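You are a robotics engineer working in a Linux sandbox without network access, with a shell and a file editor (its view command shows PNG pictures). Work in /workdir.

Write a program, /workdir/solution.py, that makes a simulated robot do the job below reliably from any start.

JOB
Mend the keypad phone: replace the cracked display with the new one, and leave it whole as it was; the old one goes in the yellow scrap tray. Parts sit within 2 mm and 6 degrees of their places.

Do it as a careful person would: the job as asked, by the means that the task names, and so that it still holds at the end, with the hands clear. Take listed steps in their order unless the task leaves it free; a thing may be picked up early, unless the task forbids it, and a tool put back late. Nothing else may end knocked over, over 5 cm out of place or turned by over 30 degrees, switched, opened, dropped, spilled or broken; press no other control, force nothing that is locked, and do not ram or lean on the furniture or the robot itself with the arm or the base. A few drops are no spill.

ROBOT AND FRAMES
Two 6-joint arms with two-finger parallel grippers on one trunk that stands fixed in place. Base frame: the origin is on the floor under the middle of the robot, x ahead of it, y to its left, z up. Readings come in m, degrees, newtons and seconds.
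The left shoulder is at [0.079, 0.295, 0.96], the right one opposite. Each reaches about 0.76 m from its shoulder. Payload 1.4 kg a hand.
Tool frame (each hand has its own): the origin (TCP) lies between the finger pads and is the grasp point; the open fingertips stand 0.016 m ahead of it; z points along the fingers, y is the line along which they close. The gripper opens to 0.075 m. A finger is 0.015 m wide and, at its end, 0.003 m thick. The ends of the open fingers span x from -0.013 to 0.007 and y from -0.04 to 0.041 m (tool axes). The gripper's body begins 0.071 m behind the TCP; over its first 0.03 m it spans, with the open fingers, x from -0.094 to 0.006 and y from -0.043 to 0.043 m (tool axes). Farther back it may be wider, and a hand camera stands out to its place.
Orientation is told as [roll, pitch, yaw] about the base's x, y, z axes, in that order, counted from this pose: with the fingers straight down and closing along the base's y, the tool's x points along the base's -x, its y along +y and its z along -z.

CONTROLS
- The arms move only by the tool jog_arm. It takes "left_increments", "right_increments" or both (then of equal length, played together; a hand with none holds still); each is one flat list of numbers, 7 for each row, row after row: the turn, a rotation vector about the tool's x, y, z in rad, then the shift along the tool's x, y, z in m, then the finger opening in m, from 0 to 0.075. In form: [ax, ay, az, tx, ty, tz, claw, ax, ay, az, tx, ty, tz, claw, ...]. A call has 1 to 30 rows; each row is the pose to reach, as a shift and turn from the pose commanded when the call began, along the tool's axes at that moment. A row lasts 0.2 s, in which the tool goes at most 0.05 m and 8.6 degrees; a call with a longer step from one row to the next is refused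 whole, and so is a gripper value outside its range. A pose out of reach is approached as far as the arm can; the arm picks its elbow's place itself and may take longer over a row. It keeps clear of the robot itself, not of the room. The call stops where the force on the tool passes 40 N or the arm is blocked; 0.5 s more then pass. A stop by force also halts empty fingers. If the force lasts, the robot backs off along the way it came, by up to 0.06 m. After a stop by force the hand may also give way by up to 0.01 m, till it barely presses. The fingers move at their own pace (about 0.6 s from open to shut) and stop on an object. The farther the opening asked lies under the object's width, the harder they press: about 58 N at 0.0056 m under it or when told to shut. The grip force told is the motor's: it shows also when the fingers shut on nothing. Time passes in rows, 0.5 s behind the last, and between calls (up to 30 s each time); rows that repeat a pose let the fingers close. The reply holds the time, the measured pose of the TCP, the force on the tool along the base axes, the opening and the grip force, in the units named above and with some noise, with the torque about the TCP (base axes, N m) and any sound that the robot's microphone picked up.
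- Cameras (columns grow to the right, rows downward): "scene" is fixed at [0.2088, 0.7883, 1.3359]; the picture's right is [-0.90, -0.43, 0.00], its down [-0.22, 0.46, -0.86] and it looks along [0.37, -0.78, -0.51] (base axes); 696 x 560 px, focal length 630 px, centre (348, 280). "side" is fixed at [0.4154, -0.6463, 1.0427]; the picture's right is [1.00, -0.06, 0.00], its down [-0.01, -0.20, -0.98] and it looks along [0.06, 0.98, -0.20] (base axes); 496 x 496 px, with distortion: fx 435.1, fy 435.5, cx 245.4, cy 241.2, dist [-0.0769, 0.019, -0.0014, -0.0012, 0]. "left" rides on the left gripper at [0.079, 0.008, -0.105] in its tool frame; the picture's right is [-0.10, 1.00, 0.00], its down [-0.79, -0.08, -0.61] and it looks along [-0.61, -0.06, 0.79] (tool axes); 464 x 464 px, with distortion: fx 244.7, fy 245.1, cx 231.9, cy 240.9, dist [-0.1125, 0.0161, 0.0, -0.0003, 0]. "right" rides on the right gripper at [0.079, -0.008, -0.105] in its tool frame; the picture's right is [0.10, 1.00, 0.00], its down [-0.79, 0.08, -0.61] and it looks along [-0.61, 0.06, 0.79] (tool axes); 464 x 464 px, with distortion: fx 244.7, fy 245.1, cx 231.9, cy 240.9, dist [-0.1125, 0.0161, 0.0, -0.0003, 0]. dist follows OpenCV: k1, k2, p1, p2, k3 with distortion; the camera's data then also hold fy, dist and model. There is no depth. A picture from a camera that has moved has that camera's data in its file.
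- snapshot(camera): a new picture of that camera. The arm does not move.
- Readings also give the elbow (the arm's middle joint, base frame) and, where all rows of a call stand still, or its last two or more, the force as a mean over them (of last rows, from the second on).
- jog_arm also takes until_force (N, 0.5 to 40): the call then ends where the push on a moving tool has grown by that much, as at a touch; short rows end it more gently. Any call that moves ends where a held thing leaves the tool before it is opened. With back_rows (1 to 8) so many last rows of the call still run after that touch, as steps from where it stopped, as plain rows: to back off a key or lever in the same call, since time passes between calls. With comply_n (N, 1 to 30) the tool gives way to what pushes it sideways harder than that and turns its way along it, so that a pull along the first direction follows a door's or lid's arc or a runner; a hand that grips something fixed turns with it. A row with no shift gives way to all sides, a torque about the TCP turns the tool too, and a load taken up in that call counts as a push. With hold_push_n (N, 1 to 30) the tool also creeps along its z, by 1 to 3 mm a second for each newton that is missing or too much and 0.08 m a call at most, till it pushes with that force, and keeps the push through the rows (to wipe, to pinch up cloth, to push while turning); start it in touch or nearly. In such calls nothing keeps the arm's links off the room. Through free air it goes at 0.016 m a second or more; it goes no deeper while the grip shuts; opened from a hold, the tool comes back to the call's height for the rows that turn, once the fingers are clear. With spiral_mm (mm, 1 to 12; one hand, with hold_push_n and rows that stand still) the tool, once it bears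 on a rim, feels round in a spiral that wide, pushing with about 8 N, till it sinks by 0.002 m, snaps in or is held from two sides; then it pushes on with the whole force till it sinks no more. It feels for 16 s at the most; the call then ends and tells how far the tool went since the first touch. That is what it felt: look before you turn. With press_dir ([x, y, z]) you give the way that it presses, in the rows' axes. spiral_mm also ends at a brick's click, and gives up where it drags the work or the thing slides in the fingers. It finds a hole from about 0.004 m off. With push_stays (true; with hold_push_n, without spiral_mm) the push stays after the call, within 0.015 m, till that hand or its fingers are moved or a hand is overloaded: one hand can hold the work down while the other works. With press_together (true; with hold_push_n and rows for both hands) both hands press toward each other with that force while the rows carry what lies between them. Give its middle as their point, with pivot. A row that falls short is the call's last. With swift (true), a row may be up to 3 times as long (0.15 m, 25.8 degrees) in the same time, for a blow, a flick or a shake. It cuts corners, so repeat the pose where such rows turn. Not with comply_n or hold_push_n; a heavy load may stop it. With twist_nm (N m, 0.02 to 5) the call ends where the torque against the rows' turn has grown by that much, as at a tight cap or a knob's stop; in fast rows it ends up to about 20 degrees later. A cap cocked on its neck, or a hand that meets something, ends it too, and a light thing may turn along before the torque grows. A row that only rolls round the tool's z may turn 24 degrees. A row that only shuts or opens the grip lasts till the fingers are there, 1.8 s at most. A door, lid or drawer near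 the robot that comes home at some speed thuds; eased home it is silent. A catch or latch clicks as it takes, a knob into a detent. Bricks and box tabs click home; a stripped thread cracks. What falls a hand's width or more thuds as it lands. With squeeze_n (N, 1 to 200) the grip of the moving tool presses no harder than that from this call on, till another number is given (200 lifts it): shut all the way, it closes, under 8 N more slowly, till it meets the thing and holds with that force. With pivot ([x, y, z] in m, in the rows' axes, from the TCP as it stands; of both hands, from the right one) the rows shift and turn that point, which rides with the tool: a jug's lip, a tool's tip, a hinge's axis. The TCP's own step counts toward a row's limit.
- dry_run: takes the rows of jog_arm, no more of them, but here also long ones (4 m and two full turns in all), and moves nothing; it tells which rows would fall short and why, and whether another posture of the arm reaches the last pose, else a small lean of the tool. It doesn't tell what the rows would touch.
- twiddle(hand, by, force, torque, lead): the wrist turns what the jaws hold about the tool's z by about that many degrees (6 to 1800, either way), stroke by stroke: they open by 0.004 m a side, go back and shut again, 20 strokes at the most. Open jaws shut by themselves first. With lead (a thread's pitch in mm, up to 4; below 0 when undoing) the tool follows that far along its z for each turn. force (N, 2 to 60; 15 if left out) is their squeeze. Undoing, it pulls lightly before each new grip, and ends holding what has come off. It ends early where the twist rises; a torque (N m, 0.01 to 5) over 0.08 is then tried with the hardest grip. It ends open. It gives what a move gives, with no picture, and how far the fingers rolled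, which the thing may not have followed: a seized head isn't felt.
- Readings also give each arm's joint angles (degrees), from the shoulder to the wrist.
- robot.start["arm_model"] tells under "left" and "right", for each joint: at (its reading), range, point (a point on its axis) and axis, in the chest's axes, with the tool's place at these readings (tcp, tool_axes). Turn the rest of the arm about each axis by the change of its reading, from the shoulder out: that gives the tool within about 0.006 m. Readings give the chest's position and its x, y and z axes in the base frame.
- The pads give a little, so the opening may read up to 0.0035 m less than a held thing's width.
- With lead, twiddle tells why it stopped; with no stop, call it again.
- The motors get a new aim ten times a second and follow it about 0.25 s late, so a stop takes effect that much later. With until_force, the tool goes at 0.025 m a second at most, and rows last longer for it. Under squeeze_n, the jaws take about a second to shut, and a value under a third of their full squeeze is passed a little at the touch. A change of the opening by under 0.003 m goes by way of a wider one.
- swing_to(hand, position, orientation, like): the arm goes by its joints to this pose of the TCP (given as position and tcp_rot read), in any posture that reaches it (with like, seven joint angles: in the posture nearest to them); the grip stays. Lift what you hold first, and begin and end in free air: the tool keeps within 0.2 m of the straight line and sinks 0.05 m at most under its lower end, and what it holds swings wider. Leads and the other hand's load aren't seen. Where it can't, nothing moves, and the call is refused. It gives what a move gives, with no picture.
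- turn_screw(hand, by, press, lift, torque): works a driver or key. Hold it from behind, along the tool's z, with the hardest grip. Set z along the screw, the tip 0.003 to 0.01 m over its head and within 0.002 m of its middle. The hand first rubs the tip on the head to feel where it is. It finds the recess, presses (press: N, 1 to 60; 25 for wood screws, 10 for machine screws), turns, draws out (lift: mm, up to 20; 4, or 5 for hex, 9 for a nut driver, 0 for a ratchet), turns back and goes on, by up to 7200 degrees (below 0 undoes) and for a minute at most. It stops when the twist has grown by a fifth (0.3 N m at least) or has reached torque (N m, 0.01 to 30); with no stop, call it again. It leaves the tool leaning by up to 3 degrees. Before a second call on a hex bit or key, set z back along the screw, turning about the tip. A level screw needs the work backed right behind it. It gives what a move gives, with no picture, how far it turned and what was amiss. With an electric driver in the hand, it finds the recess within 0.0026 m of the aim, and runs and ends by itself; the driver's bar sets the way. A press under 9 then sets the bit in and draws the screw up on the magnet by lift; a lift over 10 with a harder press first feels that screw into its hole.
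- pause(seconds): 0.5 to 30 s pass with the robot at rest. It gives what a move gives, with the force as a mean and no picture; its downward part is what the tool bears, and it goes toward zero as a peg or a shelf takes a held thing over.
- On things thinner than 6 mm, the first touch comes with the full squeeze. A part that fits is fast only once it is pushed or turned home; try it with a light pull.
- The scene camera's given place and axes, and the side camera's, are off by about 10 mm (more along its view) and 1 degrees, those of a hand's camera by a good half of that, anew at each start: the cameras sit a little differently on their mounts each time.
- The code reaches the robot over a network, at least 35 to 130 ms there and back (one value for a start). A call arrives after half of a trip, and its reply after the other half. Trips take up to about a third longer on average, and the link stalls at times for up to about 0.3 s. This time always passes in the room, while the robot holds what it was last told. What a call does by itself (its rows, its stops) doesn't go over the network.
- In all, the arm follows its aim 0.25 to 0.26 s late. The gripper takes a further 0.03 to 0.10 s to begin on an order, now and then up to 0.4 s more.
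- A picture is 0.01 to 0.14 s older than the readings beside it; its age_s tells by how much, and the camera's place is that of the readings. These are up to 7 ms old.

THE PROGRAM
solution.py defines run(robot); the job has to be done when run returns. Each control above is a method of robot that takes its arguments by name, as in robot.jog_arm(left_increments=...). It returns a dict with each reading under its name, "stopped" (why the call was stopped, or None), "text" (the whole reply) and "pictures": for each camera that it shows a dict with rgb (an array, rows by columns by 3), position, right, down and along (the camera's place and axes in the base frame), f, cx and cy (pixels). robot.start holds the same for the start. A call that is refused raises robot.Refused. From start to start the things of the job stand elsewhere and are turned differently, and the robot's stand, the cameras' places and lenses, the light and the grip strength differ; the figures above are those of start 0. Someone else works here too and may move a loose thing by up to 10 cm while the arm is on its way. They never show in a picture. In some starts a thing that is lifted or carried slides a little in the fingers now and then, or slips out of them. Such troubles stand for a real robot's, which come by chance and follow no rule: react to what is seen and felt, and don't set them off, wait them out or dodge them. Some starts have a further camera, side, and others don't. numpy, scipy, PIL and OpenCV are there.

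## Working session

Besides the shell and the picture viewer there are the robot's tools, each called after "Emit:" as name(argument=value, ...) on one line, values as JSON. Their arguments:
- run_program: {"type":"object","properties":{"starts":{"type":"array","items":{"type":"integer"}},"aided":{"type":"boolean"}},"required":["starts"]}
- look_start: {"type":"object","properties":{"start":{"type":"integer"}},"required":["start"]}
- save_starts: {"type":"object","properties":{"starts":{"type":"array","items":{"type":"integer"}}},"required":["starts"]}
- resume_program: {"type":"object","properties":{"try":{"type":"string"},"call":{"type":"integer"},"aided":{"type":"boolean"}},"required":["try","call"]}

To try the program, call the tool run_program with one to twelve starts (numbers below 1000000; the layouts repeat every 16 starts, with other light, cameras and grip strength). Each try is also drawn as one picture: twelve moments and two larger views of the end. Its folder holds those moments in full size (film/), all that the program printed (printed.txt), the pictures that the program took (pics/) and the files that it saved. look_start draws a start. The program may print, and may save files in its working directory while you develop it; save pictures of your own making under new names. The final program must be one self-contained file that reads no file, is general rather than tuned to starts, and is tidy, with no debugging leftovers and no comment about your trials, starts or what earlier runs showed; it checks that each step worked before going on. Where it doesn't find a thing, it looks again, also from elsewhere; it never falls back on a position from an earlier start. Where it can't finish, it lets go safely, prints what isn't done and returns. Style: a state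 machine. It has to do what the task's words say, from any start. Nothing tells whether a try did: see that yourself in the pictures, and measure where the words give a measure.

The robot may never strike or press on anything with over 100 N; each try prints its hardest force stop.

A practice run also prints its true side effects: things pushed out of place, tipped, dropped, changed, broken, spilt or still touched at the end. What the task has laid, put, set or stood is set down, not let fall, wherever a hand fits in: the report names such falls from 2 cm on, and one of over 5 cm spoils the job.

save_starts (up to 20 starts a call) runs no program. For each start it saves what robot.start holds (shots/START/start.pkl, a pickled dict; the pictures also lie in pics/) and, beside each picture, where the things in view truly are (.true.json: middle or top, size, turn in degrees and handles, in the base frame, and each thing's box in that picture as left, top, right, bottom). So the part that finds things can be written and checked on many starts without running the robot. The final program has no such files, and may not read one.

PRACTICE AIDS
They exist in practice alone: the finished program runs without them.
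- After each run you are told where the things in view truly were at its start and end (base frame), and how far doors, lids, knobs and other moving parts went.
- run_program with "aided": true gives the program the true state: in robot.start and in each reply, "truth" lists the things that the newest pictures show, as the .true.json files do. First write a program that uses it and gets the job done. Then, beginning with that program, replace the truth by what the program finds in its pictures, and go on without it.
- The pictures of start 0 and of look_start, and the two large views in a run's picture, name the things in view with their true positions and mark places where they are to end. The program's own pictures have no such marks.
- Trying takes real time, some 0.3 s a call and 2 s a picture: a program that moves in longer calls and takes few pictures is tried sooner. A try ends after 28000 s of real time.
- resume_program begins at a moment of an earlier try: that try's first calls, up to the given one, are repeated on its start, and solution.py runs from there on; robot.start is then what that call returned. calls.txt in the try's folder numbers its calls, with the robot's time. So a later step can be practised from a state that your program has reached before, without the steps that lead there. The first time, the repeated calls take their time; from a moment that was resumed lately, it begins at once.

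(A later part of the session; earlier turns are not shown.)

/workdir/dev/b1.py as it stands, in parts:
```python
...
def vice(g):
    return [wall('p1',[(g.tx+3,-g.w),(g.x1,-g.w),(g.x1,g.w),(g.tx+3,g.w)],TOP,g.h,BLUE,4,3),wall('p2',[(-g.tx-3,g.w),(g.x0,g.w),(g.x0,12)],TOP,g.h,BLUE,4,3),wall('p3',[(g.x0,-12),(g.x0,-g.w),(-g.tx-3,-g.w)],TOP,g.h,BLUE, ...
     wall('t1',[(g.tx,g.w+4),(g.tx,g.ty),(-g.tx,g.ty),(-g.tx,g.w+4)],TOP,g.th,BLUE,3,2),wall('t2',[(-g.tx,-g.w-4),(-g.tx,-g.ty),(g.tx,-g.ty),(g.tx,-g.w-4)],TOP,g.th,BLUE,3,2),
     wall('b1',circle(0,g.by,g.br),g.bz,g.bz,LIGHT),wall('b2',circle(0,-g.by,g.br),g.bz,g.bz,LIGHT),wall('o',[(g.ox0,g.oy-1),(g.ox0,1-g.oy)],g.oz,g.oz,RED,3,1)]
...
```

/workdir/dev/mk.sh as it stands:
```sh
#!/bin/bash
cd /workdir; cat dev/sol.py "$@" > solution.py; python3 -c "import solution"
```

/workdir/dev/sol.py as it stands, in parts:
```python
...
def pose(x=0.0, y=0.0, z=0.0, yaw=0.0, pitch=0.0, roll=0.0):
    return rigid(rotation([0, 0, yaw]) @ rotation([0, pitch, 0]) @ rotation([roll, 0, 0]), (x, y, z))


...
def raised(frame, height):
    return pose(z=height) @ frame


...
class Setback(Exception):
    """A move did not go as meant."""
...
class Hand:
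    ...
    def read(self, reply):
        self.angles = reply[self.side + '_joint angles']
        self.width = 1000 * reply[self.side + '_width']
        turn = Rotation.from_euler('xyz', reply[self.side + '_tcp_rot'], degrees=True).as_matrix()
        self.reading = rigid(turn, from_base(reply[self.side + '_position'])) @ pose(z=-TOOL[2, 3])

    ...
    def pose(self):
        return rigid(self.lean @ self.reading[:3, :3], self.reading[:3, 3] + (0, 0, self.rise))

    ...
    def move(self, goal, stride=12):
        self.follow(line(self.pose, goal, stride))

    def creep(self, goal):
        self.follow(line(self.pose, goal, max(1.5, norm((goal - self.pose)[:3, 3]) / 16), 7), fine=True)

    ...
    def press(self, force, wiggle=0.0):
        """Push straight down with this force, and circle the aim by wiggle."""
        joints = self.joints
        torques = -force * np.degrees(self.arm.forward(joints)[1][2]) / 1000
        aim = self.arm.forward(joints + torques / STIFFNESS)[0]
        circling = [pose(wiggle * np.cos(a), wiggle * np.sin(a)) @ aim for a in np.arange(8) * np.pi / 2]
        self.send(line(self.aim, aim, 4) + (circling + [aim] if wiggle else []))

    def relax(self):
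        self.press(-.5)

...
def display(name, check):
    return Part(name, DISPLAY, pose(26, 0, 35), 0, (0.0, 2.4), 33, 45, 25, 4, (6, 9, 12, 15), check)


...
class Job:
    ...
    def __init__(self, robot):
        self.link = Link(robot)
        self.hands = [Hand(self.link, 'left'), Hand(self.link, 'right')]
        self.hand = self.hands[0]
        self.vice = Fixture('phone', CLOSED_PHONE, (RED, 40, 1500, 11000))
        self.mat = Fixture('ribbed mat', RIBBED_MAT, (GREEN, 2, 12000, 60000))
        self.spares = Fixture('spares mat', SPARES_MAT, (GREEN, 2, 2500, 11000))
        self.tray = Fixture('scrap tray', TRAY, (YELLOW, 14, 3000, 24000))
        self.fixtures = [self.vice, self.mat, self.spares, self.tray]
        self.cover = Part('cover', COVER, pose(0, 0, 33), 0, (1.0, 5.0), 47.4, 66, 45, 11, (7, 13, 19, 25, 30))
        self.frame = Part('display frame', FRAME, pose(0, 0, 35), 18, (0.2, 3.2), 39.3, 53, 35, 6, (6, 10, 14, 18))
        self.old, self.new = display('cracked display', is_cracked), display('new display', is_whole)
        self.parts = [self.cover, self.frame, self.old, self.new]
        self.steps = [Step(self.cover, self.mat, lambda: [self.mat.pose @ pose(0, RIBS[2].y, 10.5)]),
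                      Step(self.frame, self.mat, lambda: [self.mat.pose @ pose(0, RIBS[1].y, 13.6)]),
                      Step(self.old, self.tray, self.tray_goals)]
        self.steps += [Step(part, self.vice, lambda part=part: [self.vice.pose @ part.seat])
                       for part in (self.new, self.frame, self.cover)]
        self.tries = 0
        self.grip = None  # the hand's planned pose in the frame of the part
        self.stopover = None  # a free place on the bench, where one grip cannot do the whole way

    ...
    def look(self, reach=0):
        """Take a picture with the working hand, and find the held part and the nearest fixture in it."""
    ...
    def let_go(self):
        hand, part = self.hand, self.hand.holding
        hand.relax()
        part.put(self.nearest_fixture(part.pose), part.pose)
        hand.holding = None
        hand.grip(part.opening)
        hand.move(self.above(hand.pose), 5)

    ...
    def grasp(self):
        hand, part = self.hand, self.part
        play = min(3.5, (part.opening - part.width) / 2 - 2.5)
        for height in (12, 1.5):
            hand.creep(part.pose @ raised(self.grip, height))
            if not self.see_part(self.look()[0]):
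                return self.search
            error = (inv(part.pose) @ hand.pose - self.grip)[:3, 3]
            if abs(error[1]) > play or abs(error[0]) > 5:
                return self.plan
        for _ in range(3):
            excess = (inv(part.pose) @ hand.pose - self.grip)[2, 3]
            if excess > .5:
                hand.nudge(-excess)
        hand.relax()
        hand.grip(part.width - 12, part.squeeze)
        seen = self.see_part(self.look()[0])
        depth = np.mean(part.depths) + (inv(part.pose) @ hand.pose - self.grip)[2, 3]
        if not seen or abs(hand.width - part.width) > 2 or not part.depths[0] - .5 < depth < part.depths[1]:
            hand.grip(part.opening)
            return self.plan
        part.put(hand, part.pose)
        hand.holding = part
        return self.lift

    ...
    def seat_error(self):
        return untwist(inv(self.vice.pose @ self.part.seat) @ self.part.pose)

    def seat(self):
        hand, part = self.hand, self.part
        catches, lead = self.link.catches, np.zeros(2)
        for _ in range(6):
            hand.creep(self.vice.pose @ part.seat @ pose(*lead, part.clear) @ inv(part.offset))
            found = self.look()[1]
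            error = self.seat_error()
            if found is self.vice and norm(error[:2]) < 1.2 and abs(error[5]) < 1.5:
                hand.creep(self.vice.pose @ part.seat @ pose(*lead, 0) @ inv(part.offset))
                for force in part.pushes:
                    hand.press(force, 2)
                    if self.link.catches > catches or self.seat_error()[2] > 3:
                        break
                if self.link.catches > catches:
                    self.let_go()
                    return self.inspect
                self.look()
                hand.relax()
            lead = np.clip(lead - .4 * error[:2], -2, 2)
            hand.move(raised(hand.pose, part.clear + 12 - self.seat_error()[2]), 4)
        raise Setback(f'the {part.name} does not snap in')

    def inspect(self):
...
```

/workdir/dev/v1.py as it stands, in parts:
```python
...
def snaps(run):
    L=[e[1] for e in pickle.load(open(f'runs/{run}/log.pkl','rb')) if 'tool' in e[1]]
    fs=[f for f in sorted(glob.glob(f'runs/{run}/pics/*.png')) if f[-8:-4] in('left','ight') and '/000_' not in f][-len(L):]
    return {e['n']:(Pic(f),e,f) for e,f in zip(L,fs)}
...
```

```bash
cd /workdir && cp dev/sol.py dev/sol_v1.py && python3 - <<'EOF'
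import re
s = open('dev/sol.py').read()
def rep(a, b):
    global s
    assert s.count(a) == 1, (s.count(a), a)
    s = s.replace(a, b)
rep("(0.0, 2.4), 33, 45, 25, 4", "(.8, 3.2), 33, 42, 25, 4")
rep("0, (1.0, 5.0), 47.4", "0, (1.5, 5.5), 47.4")
rep("18, (0.2, 3.2), 39.3", "18, (1, 4), 39.3")
rep("not part.depths[0] - .5 < depth < part.depths[1]", "not part.depths[0] < depth < part.depths[1]")
rep('''        catches, lead = self.link.catches, np.zeros(2)
        for _ in range(6):
            hand.creep(self.vice.pose @ part.seat @ pose(*lead, part.clear) @ inv(part.offset))
            found = self.look()[1]
            error = self.seat_error()
            if found is self.vice and norm(error[:2]) < 1.2 and abs(error[5]) < 1.5:
                hand.creep(self.vice.pose @ part.seat @ pose(*lead, 0) @ inv(part.offset))
                for force in part.pushes:
                    hand.press(force, 2)
                    if self.link.catches > catches or self.seat_error()[2] > 3:
                        break
                if self.link.catches > catches:
                    self.let_go()
                    return self.inspect
                self.look()
                hand.relax()
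            lead = np.clip(lead - .4 * error[:2], -2, 2)
            hand.move(raised(hand.pose, part.clear + 12 - self.seat_error()[2]), 4)
        raise Setback(f'the {part.name} does not snap in')
''', '''        lead = np.zeros(2)
        for _ in range(5):
            hand.creep(self.vice.pose @ part.seat @ pose(*lead, part.clear) @ inv(part.offset))
            found = self.look()[1]
            error = self.seat_error()
            if found is self.vice and norm(error[:2]) < 1.4 and abs(error[5]) < 1.5:
                return self.push_home
            lead = np.clip(lead - .4 * error[:2], -2, 2)
            hand.move(raised(hand.pose, part.clear + 16 - error[2]), 4)
        raise Setback(f'the {part.name} does not line up with its seat')

    def push_home(self):
        """Push until the catch snaps. Where it does not, the fingertips may be in the way: grip anew."""
        hand, part = self.hand, self.part
        catches = self.link.catches
        if self.seat_error()[2] > 5:
            hand.creep(self.vice.pose @ part.seat @ inv(part.offset))
        for force in part.pushes:
            hand.press(force, 2)
            if self.link.catches > catches:
                self.let_go()
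                return self.inspect
            if self.seat_error()[2] > 3:
                break
        hand.relax()
        self.look()
        error = self.seat_error()
        if norm(error[:2]) > 1.5 or error[2] > 2:
            raise Setback(f'the {part.name} catches on its way down')
        self.let_go()
        return self.plan
''')
rep('''    def seat(self):
''', '''    def seat(self):
        """Bring the part just over its seat, square and centred."""
''')
open('dev/sol.py', 'w').write(s)
EOF
cat >> dev/trace.py <<'EOF'
MOST_TRIES = 4
EOF
dev/mk.sh dev/trace.py
```

```text
(no output)
```

Emit:
run_program(starts=[3,1])

```text
start 3: the program ran to its end; ended at 256 s after 164 calls; force stops 0; side effects: none; picture: runs/022_start3/film.png
truly, at the start (base frame, m): rubber keypad middle [0.418, 0.2, 0.78], turned -90.0 degrees; new display middle [0.35, -0.022, 0.756], turned -69.0 degrees; steel display frame middle [0.44, 0.2, 0.777], turned -90.0 degrees; red front cover middle [0.44, 0.2, 0.777], turned -90.0 degrees; cracked display middle [0.466, 0.2, 0.777], turned -90.0 degrees; yellow scrap tray top [0.492, -0.028, 0.744], turned -109.0 degrees; green spares mat middle [0.35, -0.022, 0.747], turned -69.0 degrees; green ribbed mat middle [0.383, 0.407, 0.749], turned -78.0 degrees; yellow scrap tray middle [0.492, -0.028, 0.754], turned -109.0 degrees
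truly, at the end (base frame, m): rubber keypad middle [0.418, 0.2, 0.78], turned -90.0 degrees; new display middle [0.466, 0.2, 0.777], turned -90.0 degrees; steel display frame middle [0.44, 0.2, 0.777], turned -90.0 degrees; red front cover middle [0.44, 0.2, 0.777], turned -90.0 degrees; cracked display middle [0.486, -0.021, 0.746], turned -130.0 degrees; yellow scrap tray top [0.492, -0.028, 0.744], turned -109.0 degrees; green ribbed mat middle [0.383, 0.407, 0.749], turned -78.0 degrees; green spares mat middle [0.35, -0.022, 0.747], turned -69.0 degrees; yellow scrap tray middle [0.492, -0.028, 0.754], turned -109.0 degrees
survey cover
plan cover
approach cover
grasp cover
lift cover
carry cover
set_down cover
advance cover
plan display frame
approach display frame
grasp display frame
lift display frame
carry display frame
set_down display frame
advance display frame
plan cracked display
approach cracked display
grasp cracked display
lift cracked display
carry cracked display
set_down cracked display
advance cracked display
plan new display
approach new display
grasp new display
lift new display
carry new display
seat new display
push_home new display
plan new display
approach new display
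grasp new display
lift new display
carry new display
seat new display
push_home new display
inspect new display
advance new display
plan display frame
approach display frame
grasp display frame
lift display frame
carry display frame
seat display frame
push_home display frame
inspect display frame
advance display frame
plan cover
approach cover
grasp cover
lift cover
carry cover
seat cover
push_home cover
inspect cover
advance cover
finish

start 1: the program ran to its end; ended at 328 s after 229 calls; force stops 0; side effects: none; picture: runs/022_start1/film.png
truly, at the start (base frame, m): rubber keypad middle [0.468, 0.2, 0.78], turned -90.0 degrees; new display middle [0.38, 0.077, 0.756], turned -109.0 degrees; steel display frame middle [0.49, 0.2, 0.777], turned -90.0 degrees; red front cover middle [0.49, 0.2, 0.777], turned -90.0 degrees; cracked display middle [0.516, 0.2, 0.777], turned -90.0 degrees; yellow scrap tray top [0.542, 0.03, 0.744], turned -105.0 degrees; green spares mat middle [0.38, 0.077, 0.747], turned -109.0 degrees; green ribbed mat middle [0.435, 0.454, 0.749], turned -104.0 degrees; yellow scrap tray middle [0.542, 0.03, 0.754], turned -105.0 degrees
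truly, at the end (base frame, m): rubber keypad middle [0.468, 0.2, 0.78], turned -90.0 degrees; new display middle [0.516, 0.2, 0.777], turned -89.0 degrees; steel display frame middle [0.49, 0.2, 0.777], turned -90.0 degrees; red front cover middle [0.49, 0.2, 0.777], turned -90.0 degrees; cracked display middle [0.533, 0.035, 0.746], turned -121.0 degrees; yellow scrap tray top [0.542, 0.03, 0.744], turned -105.0 degrees; green ribbed mat middle [0.435, 0.454, 0.749], turned -104.0 degrees; green spares mat middle [0.38, 0.077, 0.747], turned -109.0 degrees
survey cover
plan cover
approach cover
grasp cover
plan cover
approach cover
grasp cover
lift cover
carry cover
set_down cover
advance cover
plan display frame
approach display frame
grasp display frame
plan display frame
approach display frame
grasp display frame
lift display frame
carry display frame
set_down display frame
advance display frame
plan cracked display
approach cracked display
grasp cracked display
lift cracked display
carry cracked display
set_down cracked display
advance cracked display
plan new display
approach new display
grasp new display
plan new display
approach new display
grasp new display
plan new display
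approach new display
grasp new display
lift new display
carry new display
seat new display
push_home new display
inspect new display
plan new display
approach new display
grasp new display
lift new display
carry new display
seat new display
push_home new display
inspect new display
advance new display
plan display frame
approach display frame
grasp display frame
lift display frame
carry display frame
seat display frame
push_home display frame
inspect display frame
advance display frame
plan cover
approach cover
grasp cover
plan cover
approach cover
grasp cover
plan cover
approach cover
grasp cover
lift cover
carry cover
seat cover
push_home cover
inspect cover
advance cover
finish
```

View /workdir/runs/022_start3/film.png

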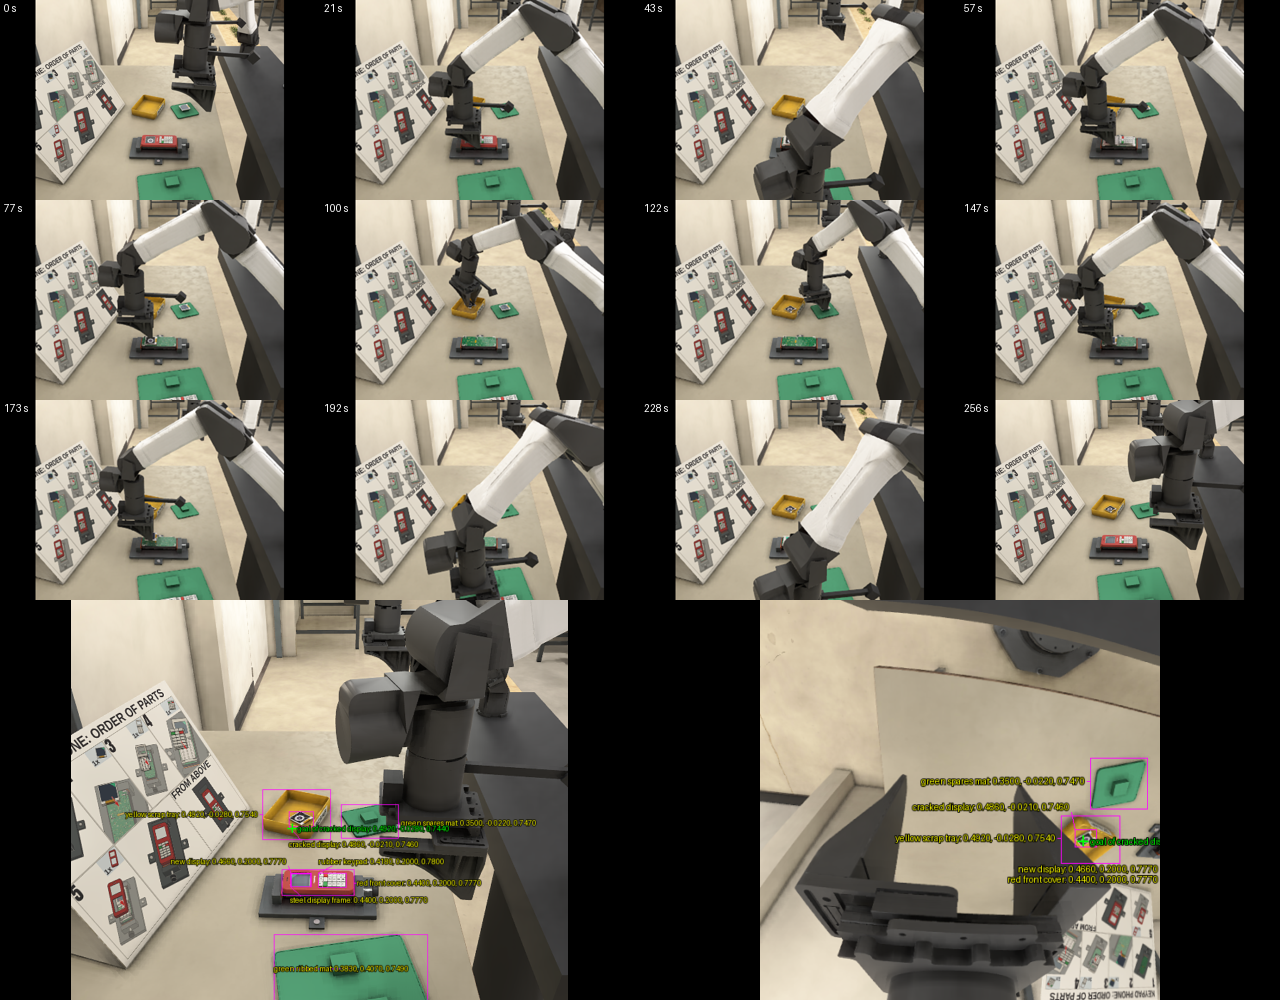

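```bash
cd /workdir; awk '/== plan new display/{f=1} f' runs/022_start3/say.txt | cut -c1-175 | grep -v "reach 0 OK" | head -170
```

```text
== plan new display
== approach new display
69 l approach.travel t 111.3 [359.9 -21.8  54.    0.3  -0.1  24.8] err [-0.5  1.7 -2. ] lag [-0.2  4.3 -5.3] F [5.2, -3.9, -0.5] w 42.1 el 70
      70 SPARES_MAT reach 25 OK 78/78 d [-6.3 -5.8  3.9  1.3 -0.1 -0.1] 0.2
      70 DISPLAY reach 20 OK 115/118 d [-0.5 -0.  -2.3 -0.1 -0.7  0. ] 0.2
      hand in part [ 7.2 -4.4 38.1  0.5  1.9  0.1] grip [0. 0. 2. 0. 0. 0.] rise -4.4 lean [-0.2 -2.1  0. ]
== grasp new display
71 l grasp.creep t 115.5 [352.6 -20.6  26.   -0.2  -0.5  24.5] err [ 0.9 -0.4  0.3] lag [-0.2  1.1 -2.6] F [2.5, -2.2, -0.3] w 42.1 el 77
      hand in part [ 1.1 -0.7 14.9  0.1  0.2  0. ] grip [0. 0. 2. 0. 0. 0.] rise -4.1 lean [-0.1 -1.9  0. ]
73 l grasp.creep t 117.9 [351.8 -19.   15.2   0.1  -0.5  24.7] err [0.3 0.8 0.1] lag [ 1.9 -0.9  5.7] F [-0.7, 1.5, 1.8] w 42.1 el 78
      hand in part [ 0.4  0.8  4.5  0.   0.1 -0.1] grip [0. 0. 2. 0. 0. 0.] rise -3.6 lean [-0.1 -1.8  0. ]
75 l grasp.nudge t 119.1 [352.6 -20.   13.7  -0.   -0.5  24.7]  lag [ 2.6 -1.9  6.1] F [-1.0, 0.5, 1.0] w 42.1 el 78
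76 l relax.press t 120.3 [351.5 -18.5  13.1   0.2  -0.4  24.7]  lag [-1.3  2.3 -2. ] F [-1.5, 1.5, 0.0] w 42.1 el 78
77 l grasp.grip t 121.8 [351.9 -20.5  13.4  -0.1  -0.4  24.7]  lag [-0.9  0.3 -1.7] F [-2.4, 2.4, -0.3] w 33.2 el 78
      hand in part [-0.5  0.5  1.6 -1.4  0.6  0.7] grip [0. 0. 2. 0. 0. 0.] rise -3.9 lean [-0.4 -1.9  0. ]
== lift new display
79 l lift.move t 124.1 [351.  -18.1  34.2  -0.   -0.1  24.8] err [-0.5  2.2 -3.2] lag [-3.   3.3 -8.9] F [0.3, -1.0, -1.9] w 33.2 el 77
== carry new display
80 l travel.move t 125.2 [350.1 -16.4  45.5   0.3  -0.   24.8] err [-0.2  1.9 -2.5] lag [-2.5  3.  -8.2] F [1.3, -1.5, -2.3] w 33.2 el 76
81 l carry.travel t 128.2 [463.7 201.5  63.3  -1.4   0.7   4.3] err [-1.8  0.8  0.3] lag [-0.6 -0.4  2.9] F [-3.4, 0.7, 1.0] w 33.2 el 69
      held [-0.5  0.3  1.5 -2.   1.1  0.4]
      82 VICE reach 25 OK 153/153 d [ 0.5  0.2 -3.3 -0.7 -0.3  0.2] 0.2
== seat new display
83 l seat.creep t 132.3 [465.6 201.1  41.3  -2.    0.7   3.9] err [ 0.  -0.8  0.8] lag [ 2.3 -1.2  6.4] F [-0.3, 0.4, 1.3] w 33.2 el 71
      held [-0.3  0.4  1.4 -2.   0.6  0.2]
      seat error [ 0.1 -0.5  5.2 -0.1  0.2 -0.2]
== push_home new display
      seat error [ 0.1 -0.5  5.2 -0.1  0.2 -0.2]
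85 l push_home.creep t 134.5 [466.3 201.5  37.5  -2.2   0.5   4. ] err [ 0.5 -0.2  1.1] lag [ 2.3 -0.5  5.6] F [0.1, -0.2, 1.0] w 33.2 el 72
86 l push_home.press t 137.5 [466.6 201.7  36.3  -2.1   0.3   4. ]  lag [ 2.8 -2.6 14.9] F [-2.4, 0.4, 6.6] w 33.2 el 72
      seat error [ 0.8  0.  -0.1 -0.1 -0.3 -0.1]
87 l push_home.press t 140.5 [466.4 201.8  36.   -2.1   0.2   4. ]  lag [ 4.1 -4.1 23.7] F [-2.4, 0.0, 9.6] w 33.2 el 72
      seat error [ 0.6  0.2 -0.4 -0.1 -0.4 -0.1]
88 l push_home.press t 143.5 [466.4 201.8  35.6  -1.8   0.1   4.1]  lag [ 6.2 -5.7 31.5] F [-2.5, 0.2, 12.0] w 33.2 el 72
      seat error [ 0.7  0.1 -0.8  0.2 -0.5  0. ]
89 l push_home.press t 146.5 [466.4 202.4  35.2  -1.5  -0.3   4.2]  lag [ 8.2 -6.4 39.3] F [-3.6, -0.4, 14.3] w 33.2 el 73
      seat error [ 0.7  0.7 -1.2  0.5 -0.9  0.1]
90 l relax.press t 149.2 [466.2 201.1  37.   -1.8  -0.3   4. ]  lag [-0.4 -1.1  0.5] F [-0.8, 0.7, 0.3] w 33.2 el 73
      held [-0.1  0.4  1.1 -2.2  0.4  0.3]
      seat error [ 0.2 -0.3  0.8  0.6 -0.5 -0.1]
92 l relax.press t 150.2 [465.6 199.9  37.1  -1.7  -0.2   3.9]  lag [-1.  -1.2 -1.2] F [1.2, -0.1, -1.2] w 33.2 el 73
93 l let_go.grip t 151.6 [465.6 200.3  37.1  -1.7  -0.1   4. ]  lag [-1.  -0.8 -1.2] F [-1.9, 0.2, -1.1] w 42.1 el 73
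94 l let_go.move t 153.4 [463.4 200.6  59.9  -1.6   0.5   3.9] err [-2.1  0.5 -3.1] lag [-3.9  0.7 -8.8] F [0.8, 0.1, -0.8] w 42.1 el 71
== plan new display
== approach new display
95 l approach.travel t 154.2 [465.8 200.1  70.8   0.5  -0.5   3.8] err [ 0.   0.6 -0.2] lag [-1.5  1.7 -5.9] F [7.9, -0.5, -0.9] w 42.1 el 69
      96 VICE reach 25 OK 161/162 d [-0.2 -1.1  0.3 -0.  -0.3 -0.3] 0.3
      96 DISPLAY reach 20 OK 118/118 d [ 0.4  1.7  0.6 -0.1  0.8  1. ] 0.1
      hand in part [ 0.4  0.2 34.2  0.  -0.5 -0.5] grip [0. 0. 2. 0. 0. 0.] rise -1.0 lean [ 0.2 -1.1  0. ]
== grasp new display
97 l grasp.creep t 158.1 [466.  200.4  51.3   0.5  -0.1   4.3] err [0.3 0.5 0.7] lag [2.3 0.1 6.4] F [-0.3, -0.5, 1.0] w 42.1 el 71
      hand in part [ 0.5 -0.2 15.3  0.3 -0.6 -0. ] grip [0. 0. 2. 0. 0. 0.] rise -0.1 lean [ 0.3 -1.3  0. ]
99 l grasp.creep t 160.5 [465.5 200.9  39.8   0.3   0.    4.3] err [ 0.   0.4 -0.4] lag [ 1.9 -0.   5.1] F [-1.3, -0.6, 0.8] w 42.1 el 72
      hand in part [-0.2 -0.4  3.3  0.3 -0.2 -0.2] grip [0. 0. 2. 0. 0. 0.] rise -0.6 lean [ 0.2 -1.3  0. ]
101 l grasp.nudge t 161.7 [465.4 200.   38.4   0.2   0.    4.2]  lag [ 1.7 -0.9  5.4] F [-0.6, -1.3, 1.0] w 42.1 el 72
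102 l relax.press t 162.7 [464.9 200.   38.8   0.2   0.1   4.1]  lag [-0.6  0.2 -0.9] F [-0.8, 0.1, -1.4] w 42.1 el 72
103 l grasp.grip t 164.1 [465.2 200.   38.3   0.2   0.    4.1]  lag [-0.4  0.2 -1.4] F [-1.7, 0.5, 0.1] w 32.9 el 72
      hand in part [-0.7  0.1  2.6  0.3 -0.5 -0.3] grip [0. 0. 2. 0. 0. 0.] rise -0.5 lean [ 0.2 -1.3  0. ]
== lift new display
105 l lift.move t 166.5 [463.8 200.1  59.7   0.4   0.5   4.1] err [-1.8  0.3 -2.6] lag [-3.6  0.6 -8.3] F [0.7, 0.1, -1.9] w 32.9 el 70
== carry new display
106 l carry.travel t 167.2 [465.  201.1  61.    0.4  -0.5   3.3] err [-0.2  0.7 -2. ] lag [-1.7  0.3 -4.6] F [6.5, -1.4, -0.6] w 32.9 el 71
      held [-0.7  0.1  2.6  0.5 -0.6 -0.2]
      107 VICE reach 25 OK 151/151 d [ 0.3 -0.2  0.2 -0.1 -0.2 -0.1] 0.3
== seat new display
108 l seat.creep t 171.0 [466.7 200.1  42.1   0.5  -0.9   3.4] err [ 1.4 -0.2  0.5] lag [ 3.6 -0.6  6.1] F [0.7, 0.7, 0.4] w 32.9 el 73
      held [-0.8  0.1  2.6  0.7 -0.3 -0.2]
      seat error [ 1.6 -0.6  4.9 -0.1 -0.5 -0.1]
110 l seat.move t 172.6 [464.7 200.2  55.1   0.8  -0.2   3.4] err [-2.   0.2 -2.5] lag [-3.9  0.4 -8.2] F [-0.9, 0.4, -1.2] w 32.9 el 71
111 l seat.creep t 175.0 [465.5 200.3  42.5   0.7  -0.7   3.3] err [ 1.  -0.6  0.9] lag [ 3.2 -1.   6.5] F [-0.2, -0.5, 0.6] w 32.9 el 73
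      held [-0.7  0.1  2.6  0.7 -0.4 -0.1]
      seat error [ 0.4 -0.   5.1 -0.  -0.5 -0.2]
== push_home new display
      seat error [ 0.4 -0.   5.1 -0.  -0.5 -0.2]
113 l push_home.creep t 177.1 [465.6 200.2  38.9   0.8  -0.5   3.6] err [0.3 0.1 1.3] lag [-0.4  0.3  4.4] F [-2.4, 0.6, 0.4] w 32.9 el 72
   !! 114 jog_arm ['heard: snap'] None
114 l push_home.press t 180.3 [465.3 200.4  37.2   0.8  -0.8   3.6]  lag [ 2.6 -1.7 14.2] F [-0.3, 0.4, 5.0] w 32.9 el 73
115 l relax.press t 181.7 [464.9 200.8  37.7   0.8  -0.6   3.6]  lag [-0.7  0.6 -0.8] F [-5.1, 0.4, 0.5] w 32.9 el 73
116 l let_go.grip t 182.9 [465.1 200.3  38.1   0.8  -0.7   3.6]  lag [-0.5  0.1 -0.4] F [-1.2, 1.0, -0.5] w 41.8 el 73
117 l let_go.move t 184.5 [465.1 200.5  59.5   1.   -0.1   3.6] err [ 0.   0.1 -3.5] lag [-1.7  0.5 -9.2] F [3.3, -0.1, -1.5] w 41.8 el 70
== inspect new display
      hand in part [-0.6  0.1 23.3  1.1 -0.   0.4] grip [0. 0. 2. 0. 0. 0.] rise -0.7 lean [ 0.2 -1.3  0. ]
      seat error [-0.1 -0.1  0.2 -0.2 -0.  -0.4]
== advance new display
== plan display frame
== approach display frame
119 l approach.travel t 187.5 [396.4 410.7  54.1   0.1   1.5  16.6] err [-2.2 -0.8 -1.9] lag [ 0.2 -3.6  0.2] F [-5.4, -2.3, -0.1] w 53.0 el 92
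      120 RIBBED_MAT reach 25 OK 99/107 d [ 0.3  1.4  2.2  0.4  0.2 -0.1] 0.2
      120 FRAME reach 20 OK 182/182 d [-0.6 -0.2 -1.2 -0.4 -0.3  0.2] 0.2
      hand in part [16.2 -1.8 41.8  0.3  0.5 -0.2] grip [18.   0.   2.5  0.   0.   0. ] rise -3.0 lean [-0.2 -1.6  0. ]
== grasp display frame
121 l grasp.creep t 191.8 [397.6 411.9  25.2  -0.5   1.   16.6] err [-0.7 -0.9 -0.3] lag [ 2.1 -0.2  4.6] F [-0.9, -0.1, 0.7] w 53.0 el 94
      hand in part [17.  -0.9 14.9  0.5  0.8 -0.2] grip [18.   0.   2.5  0.   0.   0. ] rise -3.0 lean [ 0.1 -1.3  0. ]
123 l grasp.creep t 194.2 [399.7 412.1  14.   -0.6   0.4  16.6] err [ 1.  -1.2 -0.4] lag [4.  0.  4.4] F [-0.8, -0.5, 0.8] w 53.0 el 95
      hand in part [19.  -1.4  3.9  0.1  0.  -0.2] grip [18.   0.   2.5  0.   0.   0. ] rise -2.1 lean [ 0.5 -0.7  0. ]
125 l grasp.nudge t 195.4 [399.7 411.7  12.9  -0.    0.9  16.6]  lag [ 4.  -0.4  3.8] F [0.6, 0.4, 0.2] w 53.0 el 95
126 l relax.press t 196.3 [399.7 411.7  13.9  -0.    1.   16.6]  lag [-0.2 -0.1  0. ] F [-2.9, -1.5, 0.5] w 53.0 el 95
127 l grasp.grip t 197.7 [399.8 411.6  14.   -0.    1.   16.5]  lag [-0.1 -0.2  0.1] F [-2.4, -0.6, -0.6] w 39.1 el 95
      hand in part [20.3  0.1  2.3  0.3 -0.3  0.6] grip [18.   0.   2.5  0.   0.   0. ] rise -1.8 lean [ 0.6 -0.7  0. ]
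== lift display frame
129 l lift.move t 200.1 [399.  410.9  35.5   0.1   1.4  16.5] err [-1.2 -0.6 -2.8] lag [-3.3 -1.7 -7.7] F [-0.3, 1.0, -1.7] w 39.1 el 93
== carry display frame
130 l travel.move t 201.1 [397.5 410.4  46.2  -0.    1.8  16.5] err [-1.6 -0.  -1.8] lag [-3.6 -1.2 -6.7] F [0.0, -0.2, -1.4] w 39.1 el 92
131 l carry.travel t 204.0 [460.3 199.8  63.8   0.6  -0.    4.3] err [ 0.  -0.2  0.8] lag [1.5 0.2 3.5] F [-7.4, 2.2, -0.2] w 39.1 el 73
      held [20.4  0.1  2.2  0.5 -0.7  0.5]
      132 VICE reach 25 OK 115/117 d [-1.2  0.8 -1.3  0.4  0.6 -0. ] 0.2
== seat display frame
133 l seat.creep t 207.9 [459.9 200.4  43.2   0.5  -0.8   4.2] err [ 0.   0.1 -0.1] lag [ 2.2 -0.4  5.5] F [-1.2, 0.9, 0.2] w 39.1 el 75
      held [20.3  0.1  2.1  0.5 -0.3  0.6]
      seat error [-0.   0.4  6.1  0.  -0.4  0.1]
== push_home display frame
      seat error [-0.   0.4  6.1  0.  -0.4  0.1]
135 l push_home.creep t 210.1 [460.7 199.5  38.6   0.3  -0.5   4.1] err [ 0.4 -0.6  1.4] lag [-1.5 -0.1  4.7] F [-2.1, 0.2, -0.4] w 39.1 el 75
   !! 136 jog_arm ['heard: snap'] None
136 l push_home.press t 213.1 [460.2 200.6  36.6   0.4  -0.6   4.2]  lag [ 2.5 -1.1 13.5] F [-3.9, 1.3, 5.1] w 39.1 el 75
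137 l relax.press t 214.5 [460.3 200.7  37.3   0.4  -0.6   4.3]  lag [-0.1  0.3 -0.6] F [0.0, -0.2, 1.4] w 39.1 el 75
138 l let_go.grip t 215.7 [460.1 200.8  37.5   0.4  -0.6   4.2]  lag [-0.3  0.4 -0.4] F [-0.1, 0.8, -0.4] w 53.3 el 75
139 l let_go.move t 217.4 [458.3 201.   61.1   0.6  -0.    4.2] err [-1.8  0.4 -1.9] lag [-3.7  0.6 -7.5] F [-0.6, 0.8, -1.7] w 53.3 el 73
== inspect display frame
      hand in part [18.5  0.6 25.5  0.8 -0.1  0.4] grip [18.   0.   2.5  0.   0.   0. ] rise -0.7 lean [ 0.4 -1.4  0. ]
      seat error [-0.  -0.1  0.1 -0.  -0.   0.1]
== advance display frame
== plan cover
== approach cover
141 l approach.travel t 221.1 [358.4 478.1  57.4   0.3   1.1  16.7] err [-1.7  0.5  1.4] lag [ 0.6 -1.8  3.4] F [-3.0, -2.0, -0.3] w 66.3 el 95
      142 RIBBED_MAT reach 25 OK 151/154 d [ 6.   1.1  1.5 -0.8 -0.5 -0.7] 0.1
      142 COVER reach 20 OK 129/142 d [-0.1  0.   0.1  0.3 -0.  -0. ] 0.1
      hand in part [-8.2 -0.9 46.8  0.7  0.6  0.6] grip [0.  0.  3.5 0.  0.  0. ] rise -1.0 lean [ 1.  -0.7  0. ]
== grasp cover
143 l grasp.creep t 225.2 [367.9 482.4  25.8   0.6   0.7  16.3] err [ 1.9  0.1 -0. ] lag [ 0.2 -0.3  3. ] F [-1.2, -0.6, 0.5] w 66.3 el 95
      hand in part [ 1.3  1.1 16.   0.6  0.2  0.2] grip [0.  0.  3.5 0.  0.  0. ] rise -0.9 lean [ 0.9 -0.3  0. ]
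145 l grasp.creep t 227.6 [368.2 481.9  15.3   0.1   0.8  16. ] err [1.2 0.1 0.3] lag [3.6 1.9 5.1] F [0.8, -0.1, 1.6] w 66.3 el 96
      hand in part [ 1.6  0.   5.5 -0.  -0.2 -0.1] grip [0.  0.  3.5 0.  0.  0. ] rise -0.8 lean [ 0.9 -0.4  0. ]
147 l grasp.nudge t 228.7 [367.3 481.3  12.8   0.1   0.8  16. ]  lag [2.7 1.3 4.5] F [-1.1, -0.4, 1.3] w 66.3 el 96
148 l relax.press t 229.7 [367.3 480.9  13.    0.1   0.9  15.9]  lag [-0.1 -0.6 -0.8] F [-0.5, 0.1, -0.3] w 66.3 el 96
149 l grasp.grip t 231.2 [367.4 481.   12.9   0.1   0.9  15.9]  lag [-0.  -0.5 -0.9] F [0.6, 0.1, 0.6] w 47.2 el 96
      hand in part [ 0.7  0.2  2.5  0.7  0.  -0.1] grip [0.  0.  3.5 0.  0.  0. ] rise -1.2 lean [ 0.9 -0.4  0. ]
== lift cover
151 l lift.move t 233.8 [366.9 480.7  35.2  -0.    1.3  15.9] err [-1.  -0.  -1.5] lag [-3.1 -1.5 -6.4] F [0.7, -0.4, -2.6] w 47.2 el 94
== carry cover
152 l travel.move t 234.8 [366.2 480.5  47.2  -0.2   1.7  15.9] err [-0.7  0.  -0.8] lag [-2.7 -1.3 -5.8] F [2.0, 1.0, -2.1] w 47.2 el 93
153 l carry.travel t 238.3 [438.  200.2  63.2   0.8  -0.    3.4] err [-2.5  1.1  0.2] lag [-1.1  1.3  2.7] F [-4.4, 0.2, 1.0] w 47.2 el 82
      held [ 0.9  0.2  2.6  0.8  0.1 -0.1]
      154 VICE reach 25 OK 117/118 d [-1.3  1.7 -1.3  0.7  1.  -0. ] 0.1
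== seat cover
155 l seat.creep t 241.7 [441.8 200.7  46.2   0.6  -0.2   3.5] err [ 1.3  0.5 -0.4] lag [-0.8  1.1  2.8] F [-5.7, 1.6, 0.9] w 47.2 el 81
      held [ 1.   0.2  2.5  1.  -0.  -0.1]
      seat error [ 1.3 -0.3 10.9 -0.3 -0.3 -0.1]
== push_home cover
      seat error [ 1.3 -0.3 10.9 -0.3 -0.3 -0.1]
157 l push_home.creep t 244.1 [440.6 200.5  36.2   0.8  -0.1   3.7] err [-0.3  0.   0.7] lag [ 2.1 -0.6  6. ] F [-1.5, 0.0, 2.0] w 47.2 el 82
   !! 158 jog_arm ['heard: snap'] None
158 l push_home.press t 247.1 [440.6 201.5  35.1   0.9  -0.2   3.8]  lag [ 2.7 -1.3 15.6] F [1.3, -0.9, 6.8] w 47.2 el 82
159 l relax.press t 248.7 [440.5 201.2  35.7   0.9  -0.1   3.8]  lag [-0.3 -0.2 -0.6] F [0.8, -0.9, 0.9] w 47.2 el 82
160 l let_go.grip t 249.9 [440.5 201.1  35.6   0.9  -0.1   3.8]  lag [-0.3 -0.3 -0.7] F [-0.6, 0.3, -0.1] w 66.4 el 82
161 l let_go.move t 251.7 [439.2 201.   60.7   1.1   0.4   3.7] err [-1.3  0.  -2.3] lag [-3.2  0.4 -7.7] F [-0.4, 0.6, -1.2] w 66.4 el 80
== inspect cover
      hand in part [-0.4  0.4 27.   1.   0.2 -0.2] grip [0.  0.  3.5 0.  0.  0. ] rise -0.8 lean [ 0.1 -1.4  0. ]
      seat error [-0.1  0.   0.5 -0.1  0.3  0.2]
== advance cover
== finish 
163 l withdraw.move t 252.6 [439.2 200.6  62.2   0.9   0.7   3.7] err [ 0.1 -0.3 -0.8] lag [-1.4  0.  -5.6] F [0.8, -0.2, -0.3] w 66.4 el 79
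164 l withdraw.travel t 255.8 [269.6 370.1 201.1   0.2   0.1  -0.1] err [-0.4  0.1  1.1] lag [ 3.2 -0.4 -0.2] F [3.2, -1.1, -0.6] w 66.4 el 110
```

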